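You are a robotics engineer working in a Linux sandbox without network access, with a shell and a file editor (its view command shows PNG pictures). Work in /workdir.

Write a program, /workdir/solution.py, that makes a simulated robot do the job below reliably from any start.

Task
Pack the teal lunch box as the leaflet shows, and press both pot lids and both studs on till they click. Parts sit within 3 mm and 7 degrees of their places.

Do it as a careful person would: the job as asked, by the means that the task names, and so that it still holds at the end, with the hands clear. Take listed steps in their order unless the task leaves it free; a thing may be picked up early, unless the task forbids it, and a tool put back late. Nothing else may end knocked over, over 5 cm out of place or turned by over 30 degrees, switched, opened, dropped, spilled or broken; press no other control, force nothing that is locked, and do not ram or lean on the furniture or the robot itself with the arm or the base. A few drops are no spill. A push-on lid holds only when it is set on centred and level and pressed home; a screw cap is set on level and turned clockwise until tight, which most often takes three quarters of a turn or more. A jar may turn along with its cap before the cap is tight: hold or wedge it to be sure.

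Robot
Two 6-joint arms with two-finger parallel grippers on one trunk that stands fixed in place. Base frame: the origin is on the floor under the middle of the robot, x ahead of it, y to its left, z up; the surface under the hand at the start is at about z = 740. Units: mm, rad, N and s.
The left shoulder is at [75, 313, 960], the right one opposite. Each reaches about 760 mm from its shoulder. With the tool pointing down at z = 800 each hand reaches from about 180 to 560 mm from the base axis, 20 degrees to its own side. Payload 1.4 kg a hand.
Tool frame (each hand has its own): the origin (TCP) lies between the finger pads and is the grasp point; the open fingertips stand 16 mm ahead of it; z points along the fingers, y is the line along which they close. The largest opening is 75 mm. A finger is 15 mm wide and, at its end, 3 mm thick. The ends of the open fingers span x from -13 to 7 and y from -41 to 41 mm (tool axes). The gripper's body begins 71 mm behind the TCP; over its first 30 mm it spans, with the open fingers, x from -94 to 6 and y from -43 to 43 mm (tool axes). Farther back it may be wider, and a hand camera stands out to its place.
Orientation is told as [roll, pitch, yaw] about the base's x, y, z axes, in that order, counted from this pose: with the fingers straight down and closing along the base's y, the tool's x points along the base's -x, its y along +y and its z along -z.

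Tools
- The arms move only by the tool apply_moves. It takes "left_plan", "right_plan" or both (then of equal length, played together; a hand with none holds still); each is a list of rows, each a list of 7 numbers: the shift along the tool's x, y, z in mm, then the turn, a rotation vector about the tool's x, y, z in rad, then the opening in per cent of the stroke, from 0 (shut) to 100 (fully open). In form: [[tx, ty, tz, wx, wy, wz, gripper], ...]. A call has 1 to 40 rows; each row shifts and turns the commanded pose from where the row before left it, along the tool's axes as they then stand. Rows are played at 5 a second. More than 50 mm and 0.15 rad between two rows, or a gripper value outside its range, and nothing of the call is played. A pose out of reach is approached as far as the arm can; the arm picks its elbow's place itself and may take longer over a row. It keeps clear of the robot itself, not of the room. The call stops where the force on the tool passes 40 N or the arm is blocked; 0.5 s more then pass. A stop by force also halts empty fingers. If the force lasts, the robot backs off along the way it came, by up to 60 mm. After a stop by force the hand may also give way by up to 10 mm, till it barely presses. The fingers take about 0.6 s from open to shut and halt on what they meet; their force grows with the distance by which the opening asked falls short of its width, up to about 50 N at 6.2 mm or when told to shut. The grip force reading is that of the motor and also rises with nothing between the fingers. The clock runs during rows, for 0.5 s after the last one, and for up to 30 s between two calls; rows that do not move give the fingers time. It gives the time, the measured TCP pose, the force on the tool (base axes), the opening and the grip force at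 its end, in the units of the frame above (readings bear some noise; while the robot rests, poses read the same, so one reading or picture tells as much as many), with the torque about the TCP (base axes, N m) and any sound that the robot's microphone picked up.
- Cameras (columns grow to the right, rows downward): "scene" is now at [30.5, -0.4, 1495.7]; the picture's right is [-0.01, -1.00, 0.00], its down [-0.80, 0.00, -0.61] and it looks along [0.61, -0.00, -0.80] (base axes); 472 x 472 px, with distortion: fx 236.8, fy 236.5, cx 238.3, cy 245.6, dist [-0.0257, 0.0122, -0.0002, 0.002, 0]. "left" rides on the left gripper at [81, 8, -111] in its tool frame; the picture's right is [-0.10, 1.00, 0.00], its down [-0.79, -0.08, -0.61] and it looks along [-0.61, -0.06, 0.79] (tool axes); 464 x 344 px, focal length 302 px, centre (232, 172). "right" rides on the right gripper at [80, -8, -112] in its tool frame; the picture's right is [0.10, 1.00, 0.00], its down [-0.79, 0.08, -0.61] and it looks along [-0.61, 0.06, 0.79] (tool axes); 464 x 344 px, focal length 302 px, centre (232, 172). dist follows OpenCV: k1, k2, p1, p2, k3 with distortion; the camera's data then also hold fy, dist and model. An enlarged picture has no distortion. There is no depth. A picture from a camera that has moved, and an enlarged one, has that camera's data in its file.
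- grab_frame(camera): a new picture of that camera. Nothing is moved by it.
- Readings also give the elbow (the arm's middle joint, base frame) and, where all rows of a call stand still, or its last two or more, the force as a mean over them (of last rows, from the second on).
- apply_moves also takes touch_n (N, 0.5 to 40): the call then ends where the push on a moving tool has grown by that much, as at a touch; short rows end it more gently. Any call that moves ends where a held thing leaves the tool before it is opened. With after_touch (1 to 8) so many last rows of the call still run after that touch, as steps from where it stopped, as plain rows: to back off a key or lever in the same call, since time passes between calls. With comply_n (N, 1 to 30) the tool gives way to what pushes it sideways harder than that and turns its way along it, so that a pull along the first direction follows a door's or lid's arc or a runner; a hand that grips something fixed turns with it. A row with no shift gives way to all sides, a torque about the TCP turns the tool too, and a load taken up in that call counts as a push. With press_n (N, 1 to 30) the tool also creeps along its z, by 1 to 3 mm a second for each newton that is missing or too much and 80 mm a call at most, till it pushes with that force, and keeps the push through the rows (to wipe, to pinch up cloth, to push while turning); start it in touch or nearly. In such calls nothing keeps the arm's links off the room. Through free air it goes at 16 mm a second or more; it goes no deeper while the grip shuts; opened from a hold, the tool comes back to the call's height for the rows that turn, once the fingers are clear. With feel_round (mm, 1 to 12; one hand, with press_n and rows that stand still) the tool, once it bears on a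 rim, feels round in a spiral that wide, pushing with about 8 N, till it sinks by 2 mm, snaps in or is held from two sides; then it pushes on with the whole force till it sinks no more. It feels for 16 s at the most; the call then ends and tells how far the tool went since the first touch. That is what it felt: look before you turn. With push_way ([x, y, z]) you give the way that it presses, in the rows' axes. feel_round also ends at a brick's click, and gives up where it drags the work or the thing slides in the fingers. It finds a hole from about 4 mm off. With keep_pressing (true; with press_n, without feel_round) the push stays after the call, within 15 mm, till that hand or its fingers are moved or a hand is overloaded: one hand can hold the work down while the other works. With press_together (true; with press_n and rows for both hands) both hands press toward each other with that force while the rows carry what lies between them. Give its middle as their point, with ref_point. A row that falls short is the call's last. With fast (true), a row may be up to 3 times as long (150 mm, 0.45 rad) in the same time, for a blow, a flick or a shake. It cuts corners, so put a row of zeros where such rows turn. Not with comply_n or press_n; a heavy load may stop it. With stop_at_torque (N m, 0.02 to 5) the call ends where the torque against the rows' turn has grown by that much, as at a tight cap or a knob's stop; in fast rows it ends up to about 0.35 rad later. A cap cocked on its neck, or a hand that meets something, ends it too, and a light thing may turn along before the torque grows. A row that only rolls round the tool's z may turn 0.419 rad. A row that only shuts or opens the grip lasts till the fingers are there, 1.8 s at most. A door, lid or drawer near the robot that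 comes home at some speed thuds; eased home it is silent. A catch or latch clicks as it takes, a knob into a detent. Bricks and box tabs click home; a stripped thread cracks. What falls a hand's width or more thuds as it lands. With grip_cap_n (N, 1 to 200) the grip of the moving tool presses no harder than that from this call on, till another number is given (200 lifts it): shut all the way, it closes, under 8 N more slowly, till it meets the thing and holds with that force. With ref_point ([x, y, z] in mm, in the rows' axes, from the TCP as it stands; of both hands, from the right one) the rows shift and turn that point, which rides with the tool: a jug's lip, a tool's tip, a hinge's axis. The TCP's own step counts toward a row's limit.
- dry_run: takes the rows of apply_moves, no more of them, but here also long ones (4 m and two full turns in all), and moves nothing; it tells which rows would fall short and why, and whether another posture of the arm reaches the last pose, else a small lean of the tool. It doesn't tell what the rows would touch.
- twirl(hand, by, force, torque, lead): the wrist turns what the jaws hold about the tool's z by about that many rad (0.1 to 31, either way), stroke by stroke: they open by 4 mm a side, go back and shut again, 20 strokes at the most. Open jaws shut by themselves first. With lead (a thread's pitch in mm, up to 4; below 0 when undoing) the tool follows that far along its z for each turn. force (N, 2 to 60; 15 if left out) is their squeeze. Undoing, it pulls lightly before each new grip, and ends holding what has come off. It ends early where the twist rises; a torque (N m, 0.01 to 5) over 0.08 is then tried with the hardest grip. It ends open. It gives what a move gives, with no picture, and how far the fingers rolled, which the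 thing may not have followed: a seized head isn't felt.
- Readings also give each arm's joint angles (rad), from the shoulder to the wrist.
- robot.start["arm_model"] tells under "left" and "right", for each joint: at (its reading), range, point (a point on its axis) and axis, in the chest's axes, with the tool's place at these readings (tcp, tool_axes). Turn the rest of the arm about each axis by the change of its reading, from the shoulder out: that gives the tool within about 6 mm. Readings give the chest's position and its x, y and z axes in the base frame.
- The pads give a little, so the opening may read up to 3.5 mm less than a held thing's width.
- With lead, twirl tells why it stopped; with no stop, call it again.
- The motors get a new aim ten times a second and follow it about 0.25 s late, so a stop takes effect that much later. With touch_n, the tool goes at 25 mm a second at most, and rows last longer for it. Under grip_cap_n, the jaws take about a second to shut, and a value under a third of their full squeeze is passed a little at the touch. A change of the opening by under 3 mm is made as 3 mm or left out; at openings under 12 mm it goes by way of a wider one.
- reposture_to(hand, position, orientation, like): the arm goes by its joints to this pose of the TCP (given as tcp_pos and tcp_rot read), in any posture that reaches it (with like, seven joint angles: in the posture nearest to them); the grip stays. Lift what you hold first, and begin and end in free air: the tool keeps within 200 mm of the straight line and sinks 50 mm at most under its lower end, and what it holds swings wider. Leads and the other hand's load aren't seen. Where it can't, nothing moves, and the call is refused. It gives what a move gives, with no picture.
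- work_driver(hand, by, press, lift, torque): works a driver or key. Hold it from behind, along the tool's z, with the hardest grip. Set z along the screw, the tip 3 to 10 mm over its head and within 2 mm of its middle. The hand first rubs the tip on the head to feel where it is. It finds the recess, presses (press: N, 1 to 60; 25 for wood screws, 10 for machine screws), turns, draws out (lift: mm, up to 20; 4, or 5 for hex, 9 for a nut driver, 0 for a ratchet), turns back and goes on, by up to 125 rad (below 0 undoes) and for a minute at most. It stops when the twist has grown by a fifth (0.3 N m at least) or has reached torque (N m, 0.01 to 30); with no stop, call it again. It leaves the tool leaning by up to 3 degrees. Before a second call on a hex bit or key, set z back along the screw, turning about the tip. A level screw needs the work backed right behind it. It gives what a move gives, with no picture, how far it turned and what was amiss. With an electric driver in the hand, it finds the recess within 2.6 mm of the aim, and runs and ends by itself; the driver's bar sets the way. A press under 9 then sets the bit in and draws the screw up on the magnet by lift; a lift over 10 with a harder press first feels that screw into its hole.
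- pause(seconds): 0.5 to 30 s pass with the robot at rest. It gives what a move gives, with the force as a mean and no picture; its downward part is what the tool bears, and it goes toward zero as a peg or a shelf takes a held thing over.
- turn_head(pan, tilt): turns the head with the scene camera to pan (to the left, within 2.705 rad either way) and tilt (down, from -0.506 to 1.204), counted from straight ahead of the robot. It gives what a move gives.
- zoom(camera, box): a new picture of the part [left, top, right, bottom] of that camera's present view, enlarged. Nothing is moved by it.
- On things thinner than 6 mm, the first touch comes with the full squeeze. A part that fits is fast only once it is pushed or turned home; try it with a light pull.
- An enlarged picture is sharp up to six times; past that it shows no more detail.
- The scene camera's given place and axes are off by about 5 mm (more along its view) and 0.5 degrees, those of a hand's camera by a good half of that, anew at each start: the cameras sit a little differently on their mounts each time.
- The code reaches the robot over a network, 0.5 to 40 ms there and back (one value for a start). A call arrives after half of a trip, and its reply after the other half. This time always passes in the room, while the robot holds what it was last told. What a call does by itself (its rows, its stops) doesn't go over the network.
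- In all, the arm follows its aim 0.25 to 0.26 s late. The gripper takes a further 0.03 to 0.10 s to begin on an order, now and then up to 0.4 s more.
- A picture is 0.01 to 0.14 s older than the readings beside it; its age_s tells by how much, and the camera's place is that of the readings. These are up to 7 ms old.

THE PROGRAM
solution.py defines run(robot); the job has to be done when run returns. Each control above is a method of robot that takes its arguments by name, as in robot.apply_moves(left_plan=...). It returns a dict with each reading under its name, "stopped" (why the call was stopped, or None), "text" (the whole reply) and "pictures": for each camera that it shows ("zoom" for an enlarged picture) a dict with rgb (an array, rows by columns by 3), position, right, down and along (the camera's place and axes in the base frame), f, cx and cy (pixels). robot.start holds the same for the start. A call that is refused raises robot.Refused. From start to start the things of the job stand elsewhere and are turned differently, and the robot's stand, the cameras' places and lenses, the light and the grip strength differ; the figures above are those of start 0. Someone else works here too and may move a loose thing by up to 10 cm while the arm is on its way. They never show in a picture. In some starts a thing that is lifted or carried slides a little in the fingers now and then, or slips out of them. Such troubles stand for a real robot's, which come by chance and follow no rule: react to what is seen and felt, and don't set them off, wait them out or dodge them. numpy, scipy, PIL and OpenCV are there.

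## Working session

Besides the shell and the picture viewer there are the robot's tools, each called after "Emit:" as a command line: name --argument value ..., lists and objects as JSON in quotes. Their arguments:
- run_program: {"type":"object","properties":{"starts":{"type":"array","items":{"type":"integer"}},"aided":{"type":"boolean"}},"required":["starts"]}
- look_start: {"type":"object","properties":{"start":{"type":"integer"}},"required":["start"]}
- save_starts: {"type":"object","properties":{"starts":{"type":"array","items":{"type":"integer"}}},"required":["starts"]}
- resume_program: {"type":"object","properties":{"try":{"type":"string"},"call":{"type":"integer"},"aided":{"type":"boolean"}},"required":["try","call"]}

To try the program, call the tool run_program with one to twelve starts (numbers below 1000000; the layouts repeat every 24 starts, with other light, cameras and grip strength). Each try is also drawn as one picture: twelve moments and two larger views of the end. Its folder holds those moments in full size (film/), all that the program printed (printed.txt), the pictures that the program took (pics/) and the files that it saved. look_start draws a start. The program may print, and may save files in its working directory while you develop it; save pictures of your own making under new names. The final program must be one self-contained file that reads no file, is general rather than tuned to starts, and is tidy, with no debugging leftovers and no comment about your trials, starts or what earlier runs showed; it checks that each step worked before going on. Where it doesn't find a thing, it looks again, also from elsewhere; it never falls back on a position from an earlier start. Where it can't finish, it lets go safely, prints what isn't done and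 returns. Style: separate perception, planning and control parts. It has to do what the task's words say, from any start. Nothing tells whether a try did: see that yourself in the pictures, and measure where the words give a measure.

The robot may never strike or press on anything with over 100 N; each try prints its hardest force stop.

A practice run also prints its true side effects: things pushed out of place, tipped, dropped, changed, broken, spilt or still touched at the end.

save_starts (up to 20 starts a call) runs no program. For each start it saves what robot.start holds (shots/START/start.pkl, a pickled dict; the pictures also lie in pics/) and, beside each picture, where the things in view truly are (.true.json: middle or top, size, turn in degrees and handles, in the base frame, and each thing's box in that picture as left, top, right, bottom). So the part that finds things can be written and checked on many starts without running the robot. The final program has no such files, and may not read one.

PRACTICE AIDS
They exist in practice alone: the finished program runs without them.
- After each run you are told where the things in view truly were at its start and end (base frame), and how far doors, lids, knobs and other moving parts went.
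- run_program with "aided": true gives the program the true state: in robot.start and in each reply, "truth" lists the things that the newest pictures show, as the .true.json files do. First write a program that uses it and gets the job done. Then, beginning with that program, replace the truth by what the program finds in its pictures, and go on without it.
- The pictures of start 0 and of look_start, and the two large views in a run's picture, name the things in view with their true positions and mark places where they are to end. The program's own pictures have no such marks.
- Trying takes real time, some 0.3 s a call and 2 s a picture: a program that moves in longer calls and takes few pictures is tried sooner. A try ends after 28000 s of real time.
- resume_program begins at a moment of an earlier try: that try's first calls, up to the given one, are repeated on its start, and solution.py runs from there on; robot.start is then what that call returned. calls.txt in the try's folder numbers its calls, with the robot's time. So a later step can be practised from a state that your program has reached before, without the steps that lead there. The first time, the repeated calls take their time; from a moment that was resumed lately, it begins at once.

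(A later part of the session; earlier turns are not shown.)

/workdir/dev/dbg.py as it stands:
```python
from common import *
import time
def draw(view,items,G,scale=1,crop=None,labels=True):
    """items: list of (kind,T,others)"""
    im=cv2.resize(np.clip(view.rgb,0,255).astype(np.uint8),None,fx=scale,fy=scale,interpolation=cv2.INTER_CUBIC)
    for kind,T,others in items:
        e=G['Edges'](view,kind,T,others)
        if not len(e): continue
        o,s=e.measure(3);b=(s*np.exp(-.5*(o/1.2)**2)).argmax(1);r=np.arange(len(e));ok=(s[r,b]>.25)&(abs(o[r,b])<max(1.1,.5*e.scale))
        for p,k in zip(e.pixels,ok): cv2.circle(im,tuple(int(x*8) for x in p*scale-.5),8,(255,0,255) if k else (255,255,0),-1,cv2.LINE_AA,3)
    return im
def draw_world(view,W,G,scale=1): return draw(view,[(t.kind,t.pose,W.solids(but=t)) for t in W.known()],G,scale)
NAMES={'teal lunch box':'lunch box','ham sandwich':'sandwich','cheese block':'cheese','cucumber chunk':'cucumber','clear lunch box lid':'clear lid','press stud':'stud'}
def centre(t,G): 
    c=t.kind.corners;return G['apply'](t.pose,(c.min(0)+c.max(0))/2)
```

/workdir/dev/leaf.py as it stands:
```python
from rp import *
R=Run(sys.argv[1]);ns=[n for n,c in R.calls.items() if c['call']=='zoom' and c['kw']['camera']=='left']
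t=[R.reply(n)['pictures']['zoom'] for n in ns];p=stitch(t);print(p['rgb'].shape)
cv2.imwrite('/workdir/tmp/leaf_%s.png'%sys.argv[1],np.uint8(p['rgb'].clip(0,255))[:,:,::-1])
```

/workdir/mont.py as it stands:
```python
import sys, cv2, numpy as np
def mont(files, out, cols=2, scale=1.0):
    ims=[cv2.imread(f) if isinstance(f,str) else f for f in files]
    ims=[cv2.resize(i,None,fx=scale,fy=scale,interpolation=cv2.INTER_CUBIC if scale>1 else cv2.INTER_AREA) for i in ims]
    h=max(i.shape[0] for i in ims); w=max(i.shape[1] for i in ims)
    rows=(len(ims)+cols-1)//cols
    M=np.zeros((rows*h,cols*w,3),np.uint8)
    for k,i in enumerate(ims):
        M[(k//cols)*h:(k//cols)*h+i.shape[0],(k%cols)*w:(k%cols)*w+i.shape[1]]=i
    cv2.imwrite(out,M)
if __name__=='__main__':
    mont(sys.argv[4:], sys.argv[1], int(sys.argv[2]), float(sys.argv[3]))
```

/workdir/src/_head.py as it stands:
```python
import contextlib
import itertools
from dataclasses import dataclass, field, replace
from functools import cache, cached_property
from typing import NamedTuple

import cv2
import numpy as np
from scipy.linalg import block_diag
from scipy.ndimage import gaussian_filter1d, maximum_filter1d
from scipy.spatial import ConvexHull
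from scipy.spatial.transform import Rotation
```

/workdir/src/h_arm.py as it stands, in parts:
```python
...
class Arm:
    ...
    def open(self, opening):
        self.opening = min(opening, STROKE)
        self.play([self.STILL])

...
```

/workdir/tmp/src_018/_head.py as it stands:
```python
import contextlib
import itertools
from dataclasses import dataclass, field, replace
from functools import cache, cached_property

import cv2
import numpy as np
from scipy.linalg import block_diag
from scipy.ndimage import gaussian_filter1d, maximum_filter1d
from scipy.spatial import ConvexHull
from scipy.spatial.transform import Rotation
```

```bash
cd /workdir; cat dev/tail.py build.py dev/tr.sh
```

```text
# ---- development only ----
import pickle, time, base64, traceback, re, zlib
np.set_printoptions(precision=1, suppress=True, linewidth=200)
TRACE, CALLS, LOOKS, CHECKS = [], [], {}, {}
JOB = None
def say(*a): TRACE.append(' '.join(map(str, a)))
def short(t):
    same = [u for u in JOB.world.things if u.kind.name == t.kind.name]
    return ''.join(w[:3] for w in t.kind.name.split()) + (str(same.index(t)) if len(same) > 1 else '')
class Spy:
    def __init__(s, robot, n=0): s.robot, s.n, s.start, s.Refused, s.t, s.truth = robot, n, robot.start, robot.Refused, 0, None
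    def __getattr__(s, name):
        def call(**kw):
            r = getattr(s.robot, name)(**kw); s.n += 1
            d = {k: v for k, v in r.items() if k != 'pictures'}
            d.update(call=name, kw=kw, n=s.n, pictures={c: {k: v for k, v in p.items() if k != 'rgb'} for c, p in r.get('pictures', {}).items()})
            if r.get('pictures'): s.truth = r.get('truth')
            CALLS.append(d); s.t = r.get('time', s.t)
            if name == 'apply_moves':
                h = 'left' if 'left_plan' in kw else 'right'; o = {k: v for k, v in kw.items() if not k.endswith('_plan') and k != 'push_way'}
                extra = [l for l in r['text'].split('\n') if l.strip() and not re.match(r'(time|left|right|chest|head pan|.*stops so far)', l) and l != r['stopped']]
                if o or extra or r['stopped']: say(f'   #{s.n} {r["time"]}s', o, 'w', r[h + '_gripper_width'], 'g', r[h + '_grasp_force'], 'F', r[h + '_ft_force'], 'STOP ' + r['stopped'] if r['stopped'] else '', ' | '.join(extra)[:420])
            return r
        return call
def snapshot(j):
    T = j.world.things
    return pickle.loads(pickle.dumps(dict(things=[{k: v for k, v in vars(t).items() if k != 'kind'} for t in T],
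        mounts={h: {k: v for k, v in vars(a.mount).items() if k != 'kinematics'} for h, a in j.arms.items()},
        arms={h: {**{k: v for k, v in vars(a).items() if k not in ('robot', 'mount', 'load')}, 'load': None if a.load is None else T.index(a.load)} for h, a in j.arms.items()},
        over=None if j.eyes.overview is None else (j.eyes.overview.rgb.shape, j.eyes.overview.focal, j.eyes.overview.centre, j.eyes.overview.pose), leeway=list(j.leeway.values()),
        unclear=[T.index(t) for t in j.eyes.unclear], head=vars(j.eyes.head), tints=j.eyes.tints, done={LEAFLET.index(s): T.index(t) for s, t in j.done.items() if t in T},
        start={**{k: v for k, v in j.robot.start.items() if k.endswith(('_tcp_pos', '_tcp_rot', '_width'))}, 'pictures': {c: {k: v for k, v in p.items() if k != 'rgb'} for c, p in j.robot.start['pictures'].items()}})))
def restore(robot, S):
    global JOB
    S = pickle.loads(pickle.dumps(S)); robot.start = {**S['start'], 'left_ft_force': [0, 0, 0], 'right_ft_force': [0, 0, 0]}; JOB = j = Job(robot); T = j.world.things
    for t, d in zip(T, S['things']): vars(t).update(d)
    for h, a in j.arms.items():
        vars(a.mount).update(S['mounts'][h]); vars(a).update(S['arms'][h]); a.load = None if a.load is None else T[a.load]
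    vars(j.eyes.head).update(S['head']); j.eyes.tints = S['tints']; j.done = {LEAFLET[s]: T[t] for s, t in S['done'].items()}
    if S.get('over'): j.eyes.overview = View(np.zeros(S['over'][0], np.uint8), *S['over'][1:])
    j.leeway.update(zip(LEAFLET, S.get('leeway', [])))
    for t, d in zip(T, S['things']):
        if t.grip is not None and 'taken' in d: t.spread = HELD
    j.eyes.unclear = {T[k] for k in S.get('unclear', [])}; j.world.assemble()
    return j
def wrap(cls, name):
    def deco(f):
        old = getattr(cls, name); setattr(cls, name, lambda self, *a, **k: f(old, self, *a, **k))
    return deco
def deg(d): return np.r_[d[:3], np.degrees(d[3:])]
@wrap(World, 'follow')
def _(old, w, view, mount, things):
    before = {t: t.pose for t in things}; c = mount.camera(mount.state); fits = old(w, view, mount, things)
    TRACE[-1] += ' cam%.1f/%.1f ' % gap(view.pose, c) + ' '.join(f'{short(t)}:{f.quality * 100:.0f}' + (f'n{f.count}' if f.quality < .5 else '') + ('d%.0f' % gap(t.pose, before[t])[0] if gap(t.pose, before[t])[0] > 1.5 else '') for t, f in fits.items() if f.count >= 10)
    return fits
@wrap(Eyes, 'follow_load')
def _(old, e, view, tool, thing, w):
    g = thing.grip; FITS.clear(); r = old(e, view, tool, thing, w); TRACE[-1] += f' held[{r} {"/".join(FITS)} {deg(difference(thing.grip, g))}]'; return r
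FITS = []; _best = best_fit
def best_fit(*a): f = _best(*a); FITS.append('%.0f' % (f.quality * 100)); return f
@wrap(Eyes, 'look')
def _(old, e, arm, *a, **k):
    n = e.robot.n + 1; LOOKS[n] = dict(state=snapshot(JOB), hand=arm.hand, k={x: getattr(y, 'hand', y) for x, y in k.items()}); say(f'  look#{n} {arm.hand[0]}'); t = time.process_time(); i = len(TRACE) - 1
    r = old(e, arm, *a, **k); LOOKS[n]['after'] = snapshot(JOB)
    if time.process_time() - t > 1: TRACE[i] += ' (%.1fs)' % (time.process_time() - t)
    if arm.load is not None: TRACE[i] += error(arm.load, arm.pose @ arm.load.grip)
    return r
NAMES = {'teal lunch box': 'lunch box', 'ham sandwich': 'sandwich', 'cheese block': 'cheese', 'cucumber chunk': 'cucumber', 'clear lunch box lid': 'clear lid', 'press stud': 'stud'}
BOXTRUE = [None]
def middle(t, T): c = (BOX if t is JOB.world.box else t.kind).corners; return apply(T, (c.min(0) + c.max(0)) / 2)
def error(t, T):
    """estimate minus truth, both from the box's middle, in the base's axes"""
    truth = getattr(JOB.robot, 'truth', None)
    if not isinstance(truth, list) or T is None or JOB.world.box.pose is None: return ''
    box = [u for u in truth if u['name'] == 'teal lunch box']; BOXTRUE[0] = box[0] if box else BOXTRUE[0]
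    same = [u for u in truth if NAMES.get(u['name'], u['name']) == t.kind.name]
    if not same or BOXTRUE[0] is None: return ''
    rel = middle(t, T) - middle(JOB.world.box, JOB.world.box.pose); u = min(same, key=lambda u: np.linalg.norm(rel - np.array(u['centre']) + BOXTRUE[0]['centre']))
    return f' ERR{rel - np.array(u["centre"]) + BOXTRUE[0]["centre"]} tilt {slant(T):.0f}/{u["tilt"]}'
@wrap(Eyes, 'inspect')
def _(old, e, thing):
    n = e.robot.n + 1; LOOKS[n] = dict(state=snapshot(JOB), hand='scene', thing=e.world.things.index(thing)); say(f'  inspect#{n}'); r = old(e, thing); TRACE[-1] += error(thing, thing.pose); return r
@wrap(Job, 'review')
def _(old, j):
    say('== review'); r = old(j)
    for t in j.world.known():
        if t.kind.soft: s = min((s for s in LEAFLET if s.kind is t.kind), key=lambda s: gap(j.goal(s), t.pose)[0]); TRACE[-1] += f' | {short(t)} {(inverse(j.goal(s)) @ t.pose)[:2, 3]}'
    return r
@wrap(Eyes, 'survey')
def _(old, e):
    n = e.robot.n + 1; LOOKS[n] = dict(state=snapshot(JOB), hand='scene'); say(f'  survey#{n}'); t = time.process_time(); r = old(e); LOOKS[n]['after'] = snapshot(JOB)
    say('   lost:', [short(t) for t in e.world.lost()], '%.1fs' % (time.process_time() - t)); return r
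@wrap(World, 'search')
def _(old, w, view, things, *a, **k):
    lost = [t for t in things if t.pose is None]; old(w, view, things, *a, **k)
    if 0 < len(lost) < 4: say('   search', [(short(t), None if t.pose is None else t.pose[:3, 3].round()) for t in lost])
@wrap(Job, 'carry')
def _(old, j, seat):
    CHECKS[j.robot.n] = snapshot(j); say(f'== {LEAFLET.index(seat)} {seat} @{j.robot.n} t={j.robot.t}'); save(); return old(j, seat)
@wrap(Job, 'take')
def _(old, j, arm, thing, leg):
    say(f'  take {short(thing)} {arm.hand} at {thing.pose[:3, 3].round()} w{leg.width:.0f} lean{np.degrees(np.arccos(-(thing.pose @ leg.grasp)[2, 2])):.0f} skew{leg.skew}/{leg.swing} cost{leg.cost:.1f}', '' if leg.direct else 'VIA')
    return old(j, arm, thing, leg)
@wrap(Job, 'put_in')
def _(old, j, arm, seat, turned):
    thing = arm.load; r = old(j, arm, seat, turned)
    if r and thing.pose is not None: G = thing.kind.likest(j.goal(seat), thing.pose); B = inverse(j.world.box.pose); say('  sits', j.sits(thing, seat), deg(difference(B @ thing.pose, B @ G)))
    return r
@wrap(Job, 'scout')
def _(old, j, things):
    if any(t.pose is None for t in things): say('  SCOUT', [short(t) for t in things if t.pose is None])
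    return old(j, things)
@wrap(Trouble, '__init__')
def _(old, t, *a): say('  TROUBLE', *a); old(t, *a)
@wrap(Arm, 'settle')
def _(old, a, T, tol, **k):
    n = a.robot.n; r = old(a, T, tol, **k)
    if a.robot.n - n > 2 or a.miss(T) > tol: say(f'   settle x{a.robot.n - n} miss {a.miss(T):.1f}/{tol}')
    return r
@wrap(Arm, 'press')
def _(old, a, T):
    say('   press'); a.watch = T; r = old(a, T); a.watch = None; TRACE[-1] += f' -> {r}'; return r
@wrap(Arm, 'insert')
def _(old, a, T, *p):
    n = len(CALLS); say('   insert'); a.watch = T; r = old(a, T, *p); a.watch = None; TRACE[-1] += f' -> {r}'; return r
@wrap(Arm, 'place')
def _(old, a, T):
    say('   place'); a.watch = T; r = old(a, T); a.watch = None; TRACE[-1] += f' -> {r}'
    if r and a.robot.truth is not None: a.robot.grab_frame(camera=a.hand); TRACE[-1] += error(a.load, a.pose @ a.load.grip)
    return r
@wrap(Arm, 'lower')
def _(old, a, *p):
    r = old(a, *p); TRACE[-1] += '' if r else ' X'; return r
@wrap(Planner, 'change_of_grip')
def _(old, p, *a):
    r = old(p, *a); say('  stopover', None if r[0] is None else r[0][:3, 3].round(), '' if r[1] is None else f'HANDOVER w{r[1].width:.0f} cost{r[1].cost:.1f}'); return r
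@wrap(Arm, 'move')
def _(old, a, *p, **k):
    r = old(a, *p, **k); T = getattr(a, 'watch', None)
    if T is not None:
        P = a.lowest(T).mean(0); d = apply(a.pose, P) - apply(T, P)
        TRACE[-1] += ' %.0f>%.1f(%.1f,%.1f)F%.0f' % (a.height(T) + (a.aim - a.reading)[2, 3], a.height(T), d[0], d[1], r[a.hand + '_ft_force'][2])
    return r
def save():
    open('trace.txt', 'w').write('\n'.join(TRACE) + '\n'); pickle.dump(dict(calls=CALLS, looks=LOOKS, checks=CHECKS), open('log.pkl', 'wb'))
@wrap(Job, 'prepare')
def _(old, j):
    r = old(j)
    if r and EXTRA:
        arm = j.use('left'); T = shift(680, j.world.box.pose[1, 3] + 25, 905) @ spin(EY, -66) @ pose(DOWN); j.travel(arm, T); arm.move([T]); j.robot.grab_frame(camera='left')
        for v in (20, 70, 120):
            for u in (90, 160, 230, 300): j.robot.zoom(camera='left', box=[u, v, u + 78, v + 58])
    return r
def run(robot):
    global JOB
    spy = Spy(robot, RESUME[0] if RESUME else 0)
    try:
        if RESUME: job = restore(spy, pickle.loads(zlib.decompress(base64.b64decode(RESUME[1]))))
        else: JOB = job = Job(spy)
        if RESUME: job.prepare = lambda: True
        unpack = job.world.unpack; job.world.unpack = lambda t: unpack(t) if t in job.world.things else None
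        if UPTO < 14 or ONLY or RESUME and len(job.done) > 13: job.review = lambda: True
        job.done.update({s: Thing(s.kind) for k, s in enumerate(LEAFLET) if s not in job.done and (k >= UPTO or ONLY and k not in ONLY)})
        old = job.persist; job.ATTEMPTS = 4; failed = []
        def persist(step, *a):
            if a and a[0] in failed: job.done[a[0]] = Thing(a[0].kind, packed=a[0].pose)
            r = old(step, *a)
            if not r and a and len(failed) < 3: say('GIVE UP', a[0]); failed.append(a[0]); print('GAVE UP', a[0]); old(job.retire); job.done[a[0]] = Thing(a[0].kind, packed=a[0].pose); return True
            return r
        job.persist = persist
        if not job.do(): say('END NOT DONE'); print('Not done:', [str(s) for s in LEAFLET if s not in job.done])
    except Exception as e:
        say('END', traceback.format_exc()[-900:]); print('Not done:', repr(e))
    finally:
        say('time', spy.t, 'cpu', round(time.process_time())); save()
"""build.py [final] [upto=N] [resume=RUN:CALL]"""
import sys,glob,pickle,base64,zlib
A=dict((a.split('=')+[1])[:2] for a in sys.argv[1:])
s=''.join(open(f).read().strip('\n')+'\n\n\n' for f in ['src/_head.py']+sorted(glob.glob('src/[a-z]_*.py'))).strip('\n')+'\n'
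if 'final' not in A:
    R=None
    if 'resume' in A:
        run,n=A['resume'].split(':');S=pickle.load(open(f'runs/{run}/log.pkl','rb'))['checks'][int(n)]
        R=(int(n),base64.b64encode(zlib.compress(pickle.dumps(S))).decode())
    s+=open('dev/tail.py').read()+f'EXTRA={A.get("extra",0)}\nUPTO={A.get("upto",99)}\nONLY=[{A.get("only","")}]\nRESUME={R!r}\n'
open('solution.py','w').write(s);compile(s,'solution.py','exec');print(len(s.split('\n')),'lines')
#!/bin/bash
# tr.sh RUN [width] [from-seat] : trace without looks that went well
awk -v s="== ${3:-0} " 'index($0,s)==1{p=1} p' /workdir/runs/$1/trace.txt | grep -v "^  File\|^     \|^$\|survey#\|lost: \[\]" | awk '!/look#/ || /False/ || /lunbox:[0-3]?[0-9]n[0-9][0-9]/' | grep -v "grip_cap_n\|settle x" | sed 's/cam[0-9./]* //; s/fooboa:[0-9nd]* *//; s/lidboa:[0-9nd]* *//' | cut -c1-${2:-260}
```

```bash
cd /workdir; python3 build.py; cd dev; python3 leaf.py 019_start4
```

```text
2356 lines
(937, 1709, 3)
```

Emit:
run_program --starts '[2,4]' --aided true

```text
start 2: the program ran to its end; ended at 596 s after 505 calls; force stops 4, the hardest at 52 N; side effects: none; picture: runs/020_start2/film.png
truly, at the start (base frame, mm): teal lunch box middle [465.0, 162.0, 765.0], turned -90.0 degrees; ice pack middle [634.0, 553.0, 765.0], turned 97.0 degrees; divider middle [494.0, 365.0, 775.0], turned -90.0 degrees; divider middle [530.0, 365.0, 775.0], turned -90.0 degrees; divider middle [564.0, 365.0, 775.0], turned -90.0 degrees; ham sandwich middle [523.0, 569.0, 773.0], turned 77.0 degrees; ham sandwich middle [299.0, 425.0, 763.0], turned 162.0 degrees; cheese block middle [264.0, 204.0, 762.0], turned 145.0 degrees; flapjack middle [408.0, 357.0, 771.0], turned -90.0 degrees; cucumber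 chunk middle [530.0, 661.0, 762.0], turned 106.0 degrees; red pot middle [638.0, 381.0, 761.0], turned -116.0 degrees; yellow pot middle [492.0, 443.0, 771.0], turned -90.0 degrees; clear lunch box lid middle [520.0, -155.0, 778.0], turned -93.0 degrees; red pot lid middle [413.0, -34.0, 756.0], turned -93.0 degrees; yellow pot lid middle [362.0, -122.0, 754.0], turned -78.0 degrees; press stud middle [666.0, 17.0, 750.0], turned 71.0 degrees
truly, at the end (base frame, mm): teal lunch box middle [466.0, 161.0, 765.0], turned -90.0 degrees; ice pack middle [465.0, 193.0, 769.0], turned 0.0 degrees; divider middle [466.0, 236.0, 769.0], turned -89.0 degrees; divider middle [490.0, 152.0, 769.0], turned -89.0 degrees; divider middle [442.0, 151.0, 769.0], turned -90.0 degrees; ham sandwich middle [430.0, 237.0, 767.0], turned 90.0 degrees; ham sandwich middle [501.0, 237.0, 767.0], turned -180.0 degrees; cheese block middle [416.0, 151.0, 766.0], turned 90.0 degrees; flapjack middle [514.0, 153.0, 765.0], turned -90.0 degrees; cucumber chunk middle [466.0, 152.0, 766.0], turned 60.0 degrees; red pot middle [430.0, 86.0, 765.0], turned -58.0 degrees; yellow pot middle [500.0, 86.0, 765.0], turned -132.0 degrees; clear lunch box lid middle [520.0, -155.0, 778.0], turned -93.0 degrees; red pot lid middle [430.0, 86.0, 783.0], turned 60.0 degrees; yellow pot lid middle [500.0, 86.0, 783.0], turned 121.0 degrees; press stud middle [466.0, 39.0, 788.0], turned 83.0 degrees
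Trying again: the right arm was stopped: stopped in row 12 (right hand): the force on the tool passed its limit at 46 N (the readings are from after the stop); the commanded pose is now the measured one
Trying again: the right arm was stopped: stopped in row 13 (right hand): the force on the tool passed its limit at 52 N (the readings are from after the stop); the commanded pose is now the measured one
Trying again: the right arm was stopped: stopped in row 11 (right hand): the force on the tool passed its limit at 52 N (the readings are from after the stop); the commanded pose is now the measured one
Trying again: the right arm was stopped: stopped in row 11 (right hand): the force on the tool passed its limit at 51 N (the readings are from after the stop); the commanded pose is now the measured one
GAVE UP clear lid

start 4: the program ran to its end; ended at 640 s after 538 calls; force stops 0; side effects: none; picture: runs/020_start4/film.png
truly, at the start (base frame, mm): teal lunch box middle [491.0, 107.0, 765.0], turned -93.0 degrees; ice pack middle [686.0, 348.0, 765.0], turned 76.0 degrees; divider middle [546.0, 315.0, 775.0], turned -90.0 degrees; divider middle [581.0, 315.0, 775.0], turned -90.0 degrees; divider middle [616.0, 315.0, 775.0], turned -90.0 degrees; ham sandwich middle [311.0, 523.0, 763.0], turned 22.0 degrees; ham sandwich middle [335.0, 243.0, 763.0], turned 105.0 degrees; cheese block middle [542.0, 615.0, 756.0], turned -169.0 degrees; flapjack middle [458.0, 307.0, 771.0], turned -90.0 degrees; cucumber chunk middle [340.0, 321.0, 762.0], turned 131.0 degrees; red pot middle [542.0, 475.0, 771.0], turned -90.0 degrees; yellow pot middle [542.0, 393.0, 771.0], turned -90.0 degrees; clear lunch box lid middle [566.0, -203.0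, 778.0], turned -90.0 degrees; red pot lid middle [452.0, -88.0, 756.0], turned -90.0 degrees; yellow pot lid middle [384.0, -251.0, 746.0], turned -4.0 degrees; press stud middle [454.0, -300.0, 760.0], turned -113.0 degrees
truly, at the end (base frame, mm): teal lunch box middle [494.0, 108.0, 765.0], turned -93.0 degrees; ice pack middle [496.0, 140.0, 769.0], turned -2.0 degrees; divider middle [497.0, 182.0, 769.0], turned -92.0 degrees; divider middle [518.0, 97.0, 769.0], turned -92.0 degrees; divider middle [470.0, 100.0, 769.0], turned -92.0 degrees; ham sandwich middle [532.0, 181.0, 767.0], turned -93.0 degrees; ham sandwich middle [463.0, 185.0, 767.0], turned 178.0 degrees; cheese block middle [444.0, 101.0, 766.0], turned -93.0 degrees; flapjack middle [541.0, 97.0, 765.0], turned -92.0 degrees; cucumber chunk middle [493.0, 98.0, 766.0], turned 32.0 degrees; red pot middle [456.0, 35.0, 765.0], turned -112.0 degrees; yellow pot middle [527.0, 32.0, 765.0], turned -84.0 degrees; clear lunch box lid middle [495.0, 108.0, 802.0], turned -92.0 degrees; red pot lid middle [456.0, 35.0, 783.0], turned -108.0 degrees; yellow pot lid middle [527.0, 32.0, 783.0], turned 11.0 degrees; press stud middle [500.0, 230.0, 788.0], turned -140.0 degrees
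Trying again: no cheese is found that can be taken
GAVE UP cheese
Trying again: the right arm was stopped: stopped in row 13 (right hand): the arm was blocked; the commanded pose is now the measured one
Trying again: the right arm was stopped: stopped in row 13 (right hand): the arm was blocked (hand on something outside); the commanded pose is now the measured one
```

```bash
cd /workdir; dev/tr.sh 020_start2 300
```

```text
== 0 divider @34 t=56.3
  take div0 left at [502. 368. 775.] w61 lean3 skew0/0 cost1.3 
   insert 32>32.2(0.8,-0.1)F2 28>29.5(0.9,0.1)F1 24>25.4(0.7,0.2)F2 20>20.4(0.4,0.3)F0 16>18.2(0.8,0.3)F0 5>5.7(0.5,0.2)F1 -2>-0.3(0.6,0.2)F1 -> True
  inspect#59 lunbox:84 che:84 div0:92 fla:69 div1:78 div2:84 stu1:91 ERR[-0.1  0.4  0.1] tilt 1/0
  sits True [-0.8  0.6 -0.   0.5 -0.2  0. ]
== 1 divider @59 t=82.8
  take div1 left at [538. 369. 775.] w61 lean14 skew0/0 cost1.0 
   insert 34>33.8(-0.2,0.9)F2 29>30.3(-0.3,0.1)F2 25>26.3(0.8,0.3)F0 22>22.1(0.6,-0.7)F1 18>18.0(1.1,-0.5)F1 7>7.7(1.3,0.3)F1 -2>-1.0(1.5,0.4)F3 -> True
  inspect#84 lunbox:82 che:85 div1:82 fla:69 div2:84 stu1:91 redpot:77d3 ERR[0.4 0.5 0.1] tilt 0/0
  sits True [-0.9  0.4 -0.1  0.5 -0.   0.2]
== 2 divider @84 t=108.7
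  take div2 left at [573. 370. 775.] w61 lean18 skew0/0 cost1.0 
   insert 31>32.3(1.1,-0.3)F2 27>28.2(0.9,-0.9)F0 23>24.7(1.0,-0.3)F1 19>20.3(1.3,-0.5)F2 8>9.8(1.5,-0.7)F1 -2>-0.2(2.0,-0.5)F1 -> True
  inspect#112 lunbox:83 che:84 div2:86d2 fla:69 stu1:91 redpot:78d2 ERR[ 0.1 -0.   0.1] tilt 1/0
  sits True [ 0.2  0.  -0.1  0.5 -0.1  0.4]
== 3 ice pack @112 t=136.2
  take icepac left at [644. 561. 765.] w15 lean37 skew24/0 cost9.8 
   insert 29>30.8(-0.1,1.1)F0 26>25.7(0.7,0.6)F1 22>21.9(0.8,-0.5)F0 18>17.8(0.7,-0.5)F0 7>7.9(0.8,-0.3)F1 -2>-0.2(1.0,-0.4)F6 -> True
  inspect#140 lunbox:80 che:84 icepac:91d2 fla:69 stu1:91 redpot:78 ERR[-0.1  0.8  0.1] tilt 0/0
  sits True [-0.4 -0.8 -0.   0.1  0.1 -0.4]
== 4 sandwich @140 t=169.5
  take san0 left at [306. 427. 763.] w52 lean8 skew0/0 cost1.9 
   place 1>2.7(-0.3,-1.1)F2 1>2.5(-0.0,-1.5)F0 1>2.0(-0.3,-1.0)F2 1>1.5(-1.1,-1.0)F0 1>1.0(0.1,0.7)F0 -> True ERR[0.3 1.5 0.2] tilt 0/0
  inspect#167 lunbox:79 che:80 fla:70 san0:60 stu1:93 redpot:78 ERR[-0.   1.   0.2] tilt 0/0
  sits True [-0.1 -0.2  0.  -0.   0.1  0.1]
== 5 sandwich @167 t=198.4
  take san1 left at [530. 576. 773.] w52 lean30 skew0/0 cost2.3 
   place 1>2.0(-1.6,0.3)F1 1>2.3(-0.4,0.6)F1 -> True ERR[ 1.7  0.1 -0.6] tilt 0/0
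  inspect#189 lunbox:79 che:84 san1:53 fla:69 stu1:91 redpot:82 ERR[-0.9 -0.3  0.1] tilt 1/0
  sits False [-0.4 -2.5  0.   0.5  0.1 -0.2]
== 5 sandwich @189 t=225.4
  take san1 left at [436. 240. 767.] w52 lean1 skew0/0 cost3.9 
   place 1>1.5(0.6,1.2)F2 1>1.4(0.3,0.7)F1 -> True ERR[-1.  -1.   0.5] tilt 0/0
  inspect#210 lunbox:77 che:80 san1:54 fla:70 stu1:93 redpot:74 ERR[-1.3  0.1  0.2] tilt 0/0
  sits True [-1.8  0.1  0.1  0.3  0.2  0.1]
== 6 cheese @210 t=252.1
  take che left at [272. 205. 762.] w48 lean7 skew0/0 cost0.7 
  look#219 l held[True 95 [ 0.2 -0.  -0.2 -0.1  0.3  0.1]] lunbox:38n39 ERR[ 1.4 -0.7 -0.4] tilt 0/0
   place 1>2.2(0.0,-0.8)F1 -> True ERR[0.4 0.1 0.3] tilt 0/1
  inspect#231 lunbox:73 che:76d2 fla:70 stu1:93 redpot:75 ERR[-0.6 -0.6  0.1] tilt 0/0
  sits True [ 0.6 -1.9 -0.  -0.  -0.2 -0.2]
== 7 cucumber @231 t=276.5
  take cuc left at [540. 670. 757.] w35 lean45 skew0/0 cost6.4 VIA
   search [('cuc', array([536., 667., 762.]))]
== 7 cucumber @233 t=280.5
  take cuc left at [536. 667. 762.] w35 lean38 skew0/0 cost1.3 
   place 1>1.0(-0.9,0.7)F4 1>1.3(-0.1,0.1)F1 -> True ERR[-1.1 -0.5  0.5] tilt 0/1
  inspect#255 lunbox:73 cuc:53 fla:70 stu1:89 redpot:74 ERR[-0.7 -0.5  0.1] tilt 0/0
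  sits True [-0.1 -0.8 -0.  -0.2 -0.2  0. ]
== 8 flapjack @255 t=306.6
  take fla left at [416. 360. 772.] w48 lean15 skew0/0 cost1.1 
   place 1>2.5(0.7,0.8)F1 1>2.0(0.7,0.7)F1 2>2.6(0.4,-0.5)F0 -> True ERR[ 0.3 -0.6  0.3] tilt 0/0
  inspect#279 lunbox:72d2 fla:75 stu1:92 redpot:79 ERR[0.6 0.3 0.7] tilt 0/0
  sits True [-1.5  0.8  0.  -0.  -0.  -1.1]
== 9 red pot @279 t=333.3
  take redpot left at [647. 387. 761.] w52 lean37 skew0/0 cost1.3 
   insert 14>14.7(0.3,-0.3)F-0 10>11.3(0.5,0.3)F0 6>7.1(0.3,-0.1)F-0 2>2.1(-0.1,-0.1)F0 -2>-0.1(0.2,0.2)F3 -> True
  inspect#306 lunbox:69 redpot:84 stu1:92 ERR[0.6 0.1 0.1] tilt 0/0
  sits True [-0.1 -1.   0.   0.1 -0.  -0. ]
== 10 yellow pot @306 t=363.4
  take yelpot left at [500. 447. 771.] w52 lean0 skew0/0 cost0.4 
   insert 14>15.3(-0.6,0.5)F-0 10>10.7(-0.1,0.4)F-0 6>7.0(0.2,-0.3)F0 2>3.6(0.0,0.1)F1 -2>0.1(0.0,-0.1)F1 -> True
  inspect#330 lunbox:67 yelpot:82 stu1:93 ERR[1.2 0.7 0.2] tilt 0/0
  sits True [-0.1 -0.5  0.  -0.  -0.1  0. ]
== 11 red pot lid @330 t=393.7
  take redpotlid left at [423. -32. 756.] w58 lean0 skew0/0 cost2.6 
   insert 8>7.7(-0.1,0.3)F-0 4>4.8(0.2,-0.2)F1 -0>0.9(-0.1,-0.1)F2 -2>-1.1(-0.7,-0.7)F2 -> True
   press -4>0.2(-0.3,0.0)F5 -8>-0.8(-0.6,0.0)F10 -12>-2.1(-1.1,0.4)F18 -16>-2.8(-1.5,0.2)F22
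   #354 423.7s {} w 57.0 g 30.2 F [-0.1, 0.4, 25.5]  heard: snap -20>-4.2(-2.1,0.4)F26 1>0.1(-0.0,-0.1)F-1 -> True
  inspect#359 lunbox:66 redpotlid:82 stu1:93 ERR[0.5 0.1 0.3] tilt 0/0
  sits True [ 0.  -0.   0.1  0.3  0.2  0. ]
== 12 yellow pot lid @359 t=430.3
  take yelpotlid left at [ 373. -122.  752.] w58 lean9 skew0/0 cost2.6 
   insert 10>10.5(0.4,0.2)F1 6>6.0(-0.0,0.7)F0 2>2.6(0.8,0.3)F0 -2>-1.4(0.6,-0.0)F2 -> True
   press -4>-0.3(1.7,1.8)F8 -8>-1.2(2.0,2.3)F10
   #382 459.3s {} w 56.8 g 30.3 F [-1.6, -2.2, 13.7]  heard: snap -12>-2.8(1.9,2.6)F14 1>0.3(2.2,1.6)F-2 -> True
  inspect#387 lunbox:67 yelpotlid:91d2 stu1:90 ERR[0.9 0.4 0.3] tilt 1/0
  sits True [ 0.3 -0.3  0.1  0.7  0.4  0. ]
== review
  inspect#388 lunbox:65 che:74 san1:53 cuc:52 fla:77 san0:46n72 stu1:93 ERR[0. 0. 0.] tilt 0/0
   search [('san0', array([510., 239., 770.]))] | fla [-1.5  0.8] | cuc [-0.1 -0.7] | san0 [ 0.5 -0. ] | san1 [-1.9  0.4] | che [ 0.1 -2. ]
== 4 sandwich @388 t=467.6
  take san0 left at [510. 239. 770.] w52 lean6 skew0/0 cost4.2 
   place 1>2.8(1.5,-0.1)F0 1>1.4(0.8,0.8)F1 1>1.8(1.9,-0.3)F1 1>1.0(-0.3,0.3)F0 -> True ERR[-1.5 -0.7  0.2] tilt 0/0
  inspect#412 lunbox:64 che:75 san1:54 cuc:53 fla:77 san0:65 stu1:93 ERR[-0.6  0.8  0.2] tilt 0/0
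  sits True [-1.9  0.4  0.  -0.1  0.  -0.1]
== 13 clear lid @412 t=499.8
  take clelid right at [ 531. -152.  801.] w13 lean53 skew0/0 cost1.9 
   #413 504.5s {} w 75.0 g 0.0 F [-0.7, -1.8, 3.9] STOP stopped in row 12 (right hand): the force on the tool passed its limit at 46 N (the readings are from after the stop); the commanded pose is now the measured one 
  TROUBLE the right arm was stopped: stopped in row 12 (right hand): the force on the tool passed its limit at 46 N (the readings are from after the stop); the commanded pose is now the measured one
== 13 clear lid @424 t=508.7
  take clelid right at [ 532. -153.  801.] w13 lean53 skew0/0 cost1.9 
   #425 513.1s {} w 75.0 g 0.0 F [-4.9, 0.5, 2.2] STOP stopped in row 13 (right hand): the force on the tool passed its limit at 52 N (the readings are from after the stop); the commanded pose is now the measured one 
  TROUBLE the right arm was stopped: stopped in row 13 (right hand): the force on the tool passed its limit at 52 N (the readings are from after the stop); the commanded pose is now the measured one
== 13 clear lid @436 t=517.3
  take clelid right at [ 532. -153.  801.] w13 lean53 skew0/0 cost1.9 
   #437 521.4s {} w 75.0 g 0.0 F [-2.5, -2.2, 4.1] STOP stopped in row 11 (right hand): the force on the tool passed its limit at 52 N (the readings are from after the stop); the commanded pose is now the measured one 
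  TROUBLE the right arm was stopped: stopped in row 11 (right hand): the force on the tool passed its limit at 52 N (the readings are from after the stop); the commanded pose is now the measured one
== 13 clear lid @448 t=525.4
  take clelid right at [ 532. -153.  801.] w13 lean53 skew0/0 cost1.9 
   #449 529.4s {} w 75.0 g 0.0 F [-3.6, -0.2, 2.6] STOP stopped in row 11 (right hand): the force on the tool passed its limit at 51 N (the readings are from after the stop); the commanded pose is now the measured one 
  TROUBLE the right arm was stopped: stopped in row 11 (right hand): the force on the tool passed its limit at 51 N (the readings are from after the stop); the commanded pose is now the measured one
GIVE UP clear lid
== 14 stud @450 t=532.0
  take stu0 left at [ 223. -130.  750.] w20 lean30 skew0/0 cost1.5 
   insert 10>10.8(0.5,0.0)F0 6>6.9(1.2,0.6)F1 2>4.1(0.1,-0.4)F2 -2>0.1(0.0,-0.9)F0 -> True
   press -4>-0.2(0.3,-2.5)F5 -8>-1.0(0.4,-3.3)F8 -12>-1.6(0.1,-3.5)F12 -16>-2.6(0.1,-4.1)F15
   #473 557.8s {} w 19.4 g 36.4 F [-3.0, 7.1, 16.0]  heard: snap -20>-3.9(-0.3,-4.4)F16 0>-0.0(0.0,-2.5)F-2 -> True
  inspect#478 lunbox:70d2 stu0:92 stu1:93 ERR[-202.   266.4   38. ] tilt 0/0
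  sits True [-0.3  0.   0.  -0.1 -0.1  0. ]
== 15 stud @478 t=563.8
  take stu1 left at [678.  22. 750.] w20 lean45 skew-24/0 cost12.0 
   insert 11>10.8(-0.5,-0.4)F1 7>7.2(0.0,-1.0)F2 3>4.6(1.0,-1.5)F2 -1>0.7(1.8,-1.0)F2 -> True
   press -4>0.6(1.8,-1.9)F11 -8>-1.1(2.6,-1.7)F17
   #500 588.3s {} w 19.8 g 34.9 F [-12.5, 7.5, 20.3]  heard: snap -12>-3.2(3.0,-2.2)F20 1>1.1(3.6,-1.9)F-1 -> True
  inspect#505 lunbox:70 stu1:88d2 ERR[ 1.5 -0.2 -0.1] tilt 0/0
  sits True [ 0.1  0.1  0.  -0.2  0.  -0. ]
time 595.8 cpu 71
```

```bash
cd /workdir; dev/tr.sh 020_start4 300 4
```

```text
== 4 sandwich @147 t=166.9
  take san1 left at [315. 525. 763.] w52 lean0 skew0/0 cost1.9 
   place 1>2.6(0.6,-0.4)F1 -> True ERR[ 2.2 -0.7  0.7] tilt 0/0
  inspect#171 lunbox:82 san0:54 san1:69 ERR[0.5 0.1 0.2] tilt 0/0
  sits True [-0.3 -0.8  0.  -0.  -0.1 -0.1]
== 5 sandwich @171 t=194.6
  take san0 left at [338. 245. 763.] w52 lean0 skew0/0 cost1.9 
   place 1>3.9(0.9,0.3)F2 1>2.5(0.8,-0.2)F1 -> True ERR[ 0.5 -1.1  0.7] tilt 0/0
  inspect#197 lunbox:82 san0:61d2 ERR[1.1 0.3 0.2] tilt 0/0
  sits True [-1.1  1.2  0.1 -0.2 -0.   0.4]
== 6 cheese @197 t=224.1
  take che left at [547. 616. 756.] w44 lean30 skew0/0 cost7.4 VIA
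  stopover [320. 117. 756.] 
  inspect#215 redpot:66 che:96 ERR[3.5 1.2 0.2] tilt 0/90
== 6 cheese @215 t=246.7
  take che left at [545. 616. 756.] w44 lean30 skew0/0 cost7.4 VIA
  stopover [ 320. -123.  756.] 
  inspect#232 lunbox:85 che:95 redpotlid:96 yelpotlid:90 ERR[-1.   0.6  0.2] tilt 0/90
== 6 cheese @232 t=274.3
  take che right at [ 322. -123.  756.] w48 lean37 skew0/0 cost3.6 
   place 1>2.0(-1.5,-0.3)F1 1>2.0(-1.5,-0.5)F1 1>0.6(-0.9,1.4)F1 1>1.6(-0.3,-0.3)F2 -> True ERR[ 2.5 -1.9  0.8] tilt 0/180
  inspect#256 lunbox:80 che:81d2 ERR[ 0.5 -0.1  0.1] tilt 0/180
  sits False [-1.  -2.4 -0.   0.  -0.1 -0.5]
== 6 cheese @256 t=308.6
  TROUBLE no cheese is found that can be taken
GIVE UP cheese
== 7 cucumber @256 t=308.6
  take cuc left at [343. 322. 762.] w35 lean15 skew0/0 cost0.5 
   place 1>1.9(-0.8,1.1)F0 1>2.0(0.5,0.8)F1 2>2.9(0.1,0.4)F2 -> True ERR[ 0.6 -0.2  0. ] tilt 0/1
  inspect#280 lunbox:79 che:80 cuc:50 ERR[-0.3 -0.3  0.2] tilt 0/0
  sits True [-0.2 -0.8  0.   0.2  0.2  0. ]
== 8 flapjack @280 t=338.2
  take fla left at [461. 309. 771.] w48 lean15 skew0/0 cost2.0 
   place 1>3.0(-0.1,-0.7)F1 -> True ERR[ 0.1 -1.5 -0.4] tilt 0/0
  inspect#303 lunbox:74d2 che:81 fla:73 ERR[-0.3 -0.5  0.6] tilt 0/0
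  sits True [-0.5 -0.6 -0.   0.  -0.   0.2]
== 9 red pot @303 t=366.0
  take redpot left at [549. 477. 771.] w52 lean1 skew0/0 cost0.4 
   insert 14>14.4(0.4,0.2)F-0 10>9.8(0.3,0.5)F1 6>5.6(0.5,-0.3)F1 2>1.2(0.2,-0.5)F-0 -2>-0.2(0.2,0.2)F5 -> True
  inspect#328 lunbox:73 che:82 redpot:87 ERR[ 0.1 -0.3  0.1] tilt 0/0
  sits True [ 0.5 -0.2 -0.  -0.2 -0.  -0. ]
== 10 yellow pot @328 t=397.6
  take yelpot left at [547. 394. 771.] w52 lean22 skew0/0 cost0.6 
   insert 12>12.6(0.3,-0.8)F-1 8>9.1(-0.0,-0.8)F-0 4>5.2(-0.4,-0.7)F1 -0>2.9(0.0,-0.9)F0 -2>-0.0(-0.4,-1.1)F1 -> True
  inspect#356 lunbox:71 che:80 yelpot:77 ERR[ 0.2 -0.6  0.1] tilt 0/0
  sits True [ 0.2  0.   0.  -0.2 -0.  -0. ]
== 11 red pot lid @356 t=430.8
  take redpotlid right at [453. -89. 756.] w58 lean23 skew0/0 cost3.0 
   insert 7>6.2(0.3,-0.7)F-0 3>4.8(0.3,0.1)F1 -1>-0.7(-0.1,0.5)F3 -> True
   press -4>-0.0(0.1,0.0)F9
   #376 451.2s {} w 56.5 g 33.3 F [-1.8, 0.2, 12.0]  heard: snap -8>-1.2(-0.2,-0.6)F12 1>0.5(0.4,-0.2)F0 -> True
  inspect#381 lunbox:71 redpotlid:93 che:81 ERR[-0.6 -0.2  0.2] tilt 1/0
  sits True [-0.2  0.3  0.1  0.6  0.2 -0. ]
== 12 yellow pot lid @381 t=458.4
  take yelpotlid right at [ 384. -250.  746.] w58 lean30 skew0/0 cost3.2 
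   insert 10>8.6(1.0,-0.6)F1 6>6.7(0.5,-0.5)F1 2>2.2(0.2,-1.2)F0 -2>-0.8(0.4,-1.0)F1 -> True
   press -4>-0.4(0.9,-0.9)F7 -8>-1.0(1.0,-0.8)F10
   #403 481.3s {} w 56.8 g 30.1 F [-4.1, -3.2, 13.7]  heard: snap -12>-2.7(0.9,-0.7)F14 1>0.4(1.0,0.5)F1 -> True
  inspect#408 lunbox:71 che:81 yelpotlid:94 ERR[-0.2 -0.   0.2] tilt 0/0
  sits True [-0.6  0.4  0.1  0.6  0.   0. ]
== review
  inspect#409 lunbox:68 che:81 san0:63 cuc:53 fla:80 san1:71 ERR[0. 0. 0.] tilt 0/0 | fla [-0.5 -0.7] | cuc [-0.1 -0.6] | san0 [-1.   1.1] | san1 [-0.3 -0.9] | che [-0.9 -2.5]
== 13 clear lid @409 t=488.9
  take clelid right at [ 568. -204.  801.] w69 lean53 skew0/0 cost1.9 
   #410 493.3s {} w 74.8 g 0.0 F [0.1, -1.7, -2.4] STOP stopped in row 13 (right hand): the arm was blocked; the commanded pose is now the measured one 
  TROUBLE the right arm was stopped: stopped in row 13 (right hand): the arm was blocked; the commanded pose is now the measured one
== 13 clear lid @421 t=497.3
  take clelid right at [ 566. -203.  801.] w69 lean53 skew0/0 cost1.9 
   #422 501.1s {} w 74.8 g 0.1 F [0.3, 0.5, 0.6] STOP stopped in row 13 (right hand): the arm was blocked (hand on something outside); the commanded pose is now the measured one 
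  TROUBLE the right arm was stopped: stopped in row 13 (right hand): the arm was blocked (hand on something outside); the commanded pose is now the measured one
== 13 clear lid @433 t=505.1
  take clelid right at [ 566. -203.  801.] w69 lean53 skew0/0 cost1.9 
   insert 17>16.3(0.0,-1.0)F-1 13>14.9(0.6,-0.6)F1 9>11.7(-0.5,-0.7)F1 5>7.3(-0.4,-0.4)F0 -2>1.8(-0.2,-0.4)F2 -> True
  inspect#461 lunbox:52 clelid:79 che:74 ERR[-0.1 -0.1  0.2] tilt 0/0
  sits True [0.1 0.9 0.  0.2 0.2 0.1]
== 14 stud @461 t=535.8
  take stu0 right at [ 454. -299.  760.] w20 lean0 skew0/0 cost4.7 VIA
  stopover [330.  -3. 750.] 
  inspect#479 lunbox:48n249 stu0:92d5 che:72 ERR[-0.8  0.5  0.3] tilt 0/0
== 14 stud @479 t=564.1
  take stu0 left at [334.  -4. 750.] w20 lean0 skew0/0 cost1.0 
  look#481 l lunbox:32n40 stu0:94
  look#488 l held[True 91 [-0.2 -0.1  0.1  0.1 -0.4  0. ]] lunbox:18n31 ERR[-1.2 -1.1  0.5] tilt 0/0
   insert 9>8.5(0.6,0.3)F1 5>5.2(0.4,0.7)F1 1>2.4(0.4,0.0)F1 -2>-1.5(0.2,0.4)F1 -> True
   press -4>-0.8(0.1,-0.6)F7 -8>-1.6(-0.1,-1.7)F11
   #500 592.4s {} w 19.1 g 36.4 F [1.5, 1.3, 16.6]  heard: snap -12>-3.1(-0.7,-2.4)F17 0>-0.4(-0.0,-2.2)F1 -> True
  inspect#505 lunbox:58 che:72 stu0:82 ERR[0.2 0.2 0. ] tilt 0/0
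  sits True [-0.2  0.2  0.  -0.2  0.2 -0. ]
== 15 stud @505 t=598.7
  take stu1 right at [ 402. -336.  751.] w20 lean45 skew0/0 cost3.5 
   insert 9>9.8(0.5,-0.1)F-0 5>6.1(0.1,-0.1)F0 1>3.6(-0.3,0.4)F-0 -2>1.3(-0.4,0.3)F1 -> True
   press -4>0.8(-0.7,1.6)F4 -8>0.7(-1.2,2.2)F4 -12>-0.0(-1.3,2.8)F8 -16>-1.0(-1.9,3.3)F9 -20>-2.3(-1.7,3.5)F11 -23>-2.8(-2.1,4.1)F13 -27>-3.1(-2.4,4.7)F14 -31>-3.4(-2.5,5.6)F15
   #534 633.8s {} w 19.1 g 33.7 F [3.0, 1.1, -3.9]  heard: snap 1>1.0(-0.4,3.4)F-4 -> True
  inspect#538 lunbox:55d2 che:71 stu1:84d2 ERR[ -11.6 -244.    -0.1] tilt 0/0
  sits True [ 0.   0.3  0.1 -0.1 -0.1 -0. ]
time 640.0 cpu 68
```

```bash
cd /workdir; cat dev/rp.py dev/common.py; python3 - <<'E'
import pickle,numpy as np
np.set_printoptions(precision=2,suppress=True,linewidth=200)
for run,ns in (('020_start2',(413,425)),('020_start4',(410,422,434))):
    L=pickle.load(open(f'runs/{run}/log.pkl','rb'))
    for c in L['calls']:
        if c['n'] in ns:
            print(run,c['n'],len(c['kw']['right_plan']),c['right_tcp_pos'],c['right_tcp_rot'],c['right_joint angles'] if 'right_joint angles' in c else [k for k in c],c['right_elbow'])
E
```

```text
"""replay tools: rp.py RUN n n ... [redo] -> overlay of looks in tmp/a.png"""
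from dbg import *
load_src(*[os.path.basename(f)[:-3] for f in sorted(glob.glob('/workdir/src/[a-z]_*.py'))],g=globals())
exec(open('/workdir/dev/tail.py').read())
class Run:
    def __init__(s,name):
        s.dir='/workdir/runs/'+name;s.log=pickle.load(open(s.dir+'/log.pkl','rb'));s.calls={c['n']:c for c in s.log['calls']};s.looks=s.log['looks']
        s.files=sorted(f for f in glob.glob(s.dir+'/pics/*.png') if not os.path.basename(f).startswith('000'))
        ns=[n for n,c in s.calls.items() if c['pictures']];s.file=dict(zip(ns,s.files[-len(ns):]))
    def reply(s,n):
        c=dict(s.calls[n]);c['pictures']={k:{**p,'rgb':cv2.imread(s.file[n])[:,:,::-1].copy()} for k,p in c['pictures'].items()};return c
    def job(s,n,which='state'):
        class Fake:
            Refused=RuntimeError;start=None;t=0;truth=None
            def __getattr__(f,name):
                def call(**kw): f.n+=1;r=s.reply(f.n);f.truth=r.get('truth');return r
                return call
        f=Fake();f.n=n-1
        return restore(f,s.looks[n][which] if n in s.looks and which!='check' else s.log['checks'][n])
    def redo(s,n):
        j=s.job(n);h=s.looks[n]['hand']
        if 'thing' in s.looks[n]: j.eyes.inspect(j.world.things[s.looks[n]['thing']]);v=j.eyes.last
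        elif h=='scene':
            got=[];old=j.eyes.enlarged;j.eyes.enlarged=lambda *a: got.append(old(*a)) or got[-1];j.eyes.survey();v=got[0]
        else: j.eyes.look(j.arms[h],**{x:j.arms.get(y,y) for x,y in s.looks[n]['k'].items()});v=j.eyes.last
        return j,v
    def overlay(s,n,scale=1):
        j,v=s.redo(n);h=s.looks[n]['hand'];W=j.world;items=[(t.kind,t.pose,W.solids(but=t)) for t in W.known()]
        im=draw(v,items,globals(),scale)
        if h!='scene':
            a=j.arms[h];tool=v.pose@inverse(a.mount.eye)
            if a.load is not None or s.looks[n]['k'].get('gauge'):
                v2=View(im.astype(np.float32) if scale==1 else cv2.resize(im,None,fx=1/scale,fy=1/scale,interpolation=cv2.INTER_AREA).astype(np.float32),v.focal,v.centre,v.pose);v2.rgb=v.rgb
                if a.load is not None: v2.in_the_way=v.in_the_way[:-len(a.load.kind.solids)];it=(a.load.kind,tool@a.load.grip,W.solids())
                else: it=(FINGERTIPS,tool,[])
                i2=draw(v2,[it],globals(),scale);base=draw(v2,[],globals(),scale);m=(i2!=base).any(2);im[m]=i2[m]
        return im
if __name__=='__main__':
    R=Run(sys.argv[1]);ns=[int(a) for a in sys.argv[2:] if a.isdigit()];o=dict(a.split('=') for a in sys.argv[2:] if '=' in a)
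    show([R.reply(n)['pictures'].popitem()[1]['rgb'] if 'raw' in sys.argv else R.overlay(n,int(o.get('s',1))) for n in ns],cols=int(o.get('c',3)),labels=ns)
    if 'v' in sys.argv: print('\n'.join(TRACE))
import sys,glob,json,pickle,os
sys.path.insert(0,'/workdir')
def load_src(*names,g=None):
    g=g if g is not None else {}
    for n in ('_head',)+names:
        f=f'/workdir/src/{n}.py'
        exec(compile(open(f).read(),f,'exec'),g)
    return g
import cv2, numpy as np
from scipy.optimize import least_squares
np.set_printoptions(precision=2,suppress=True,linewidth=220)
def old_pics(run):
    log=pickle.load(open(run+'/log.pkl','rb'))
    fs=sorted(f for f in glob.glob(run+'/pics/*.png') if not os.path.basename(f).startswith('000'))
    E=[e for e in log[1:] if e['pictures']]
    assert len(E)==len(fs),(len(E),len(fs))
    out=[]
    for e,f in zip(E,fs):
        d=dict(list(e['pictures'].values())[0]);d['rgb']=cv2.imread(f)[:,:,::-1].copy();d['camera']=e['kw']['camera'];d['state']=e['state'];d['file']=f;d['cmd']=e['cmd'];d['zoom']=e['call']=='zoom'
        out.append(d)
    return log,out
def new_pics(run):
    log=pickle.load(open(run+'/log.pkl','rb'))
    out=[]
    for e in log[1:]:
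        if e['pictures']:
            d=dict(list(e['pictures'].values())[0]);d['camera']=e['kw']['camera'];d['state']=e['state'];d['cmd']=e['cmd'];d['zoom']=e['call']=='zoom';out.append(d)
    return log,out
from mont import mont
def show(ims,out='/workdir/tmp/a.png',cols=3,scale=1.0,labels=None):
    L=[]
    for k,i in enumerate(ims):
        i=np.ascontiguousarray(i[:,:,::-1])
        if labels is not None: cv2.putText(i,str(labels[k]),(4,16),0,0.55,(255,0,255),2)
        L.append(i)
    mont(L,out,cols,scale)
020_start2 413 20 [396.3, -443.3, 933.1] [0.113, -0.258, 0.536] [-0.431, 0.414, 0.0, 1.491, 1.183, 1.293, -0.976] [175.1, -353.1, 1201.9]
020_start2 425 21 [386.2, -452.5, 932.9] [0.127, -0.225, 0.485] [-0.459, 0.419, 0.0, 1.485, 1.21, 1.314, -0.955] [174.1, -356.0, 1201.1]
020_start4 410 17 [454.0, -434.4, 879.3] [-0.569, -0.389, -0.054] [-0.113, 0.429, 0.0, 1.82, 0.468, 2.115, -0.065] [189.0, -314.9, 1200.0]
020_start4 422 17 [442.3, -449.9, 892.8] [-0.721, -0.349, -0.037] [-0.105, 0.428, 0.0, 1.82, 0.489, 2.267, -0.084] [188.9, -312.8, 1200.0]
020_start4 434 17 [562.5, -199.6, 842.0] [-0.061, -0.894, 0.059] [0.255, 0.555, 0.0, 1.927, -0.216, 1.782, 0.124] [214.2, -260.0, 1184.0]
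```

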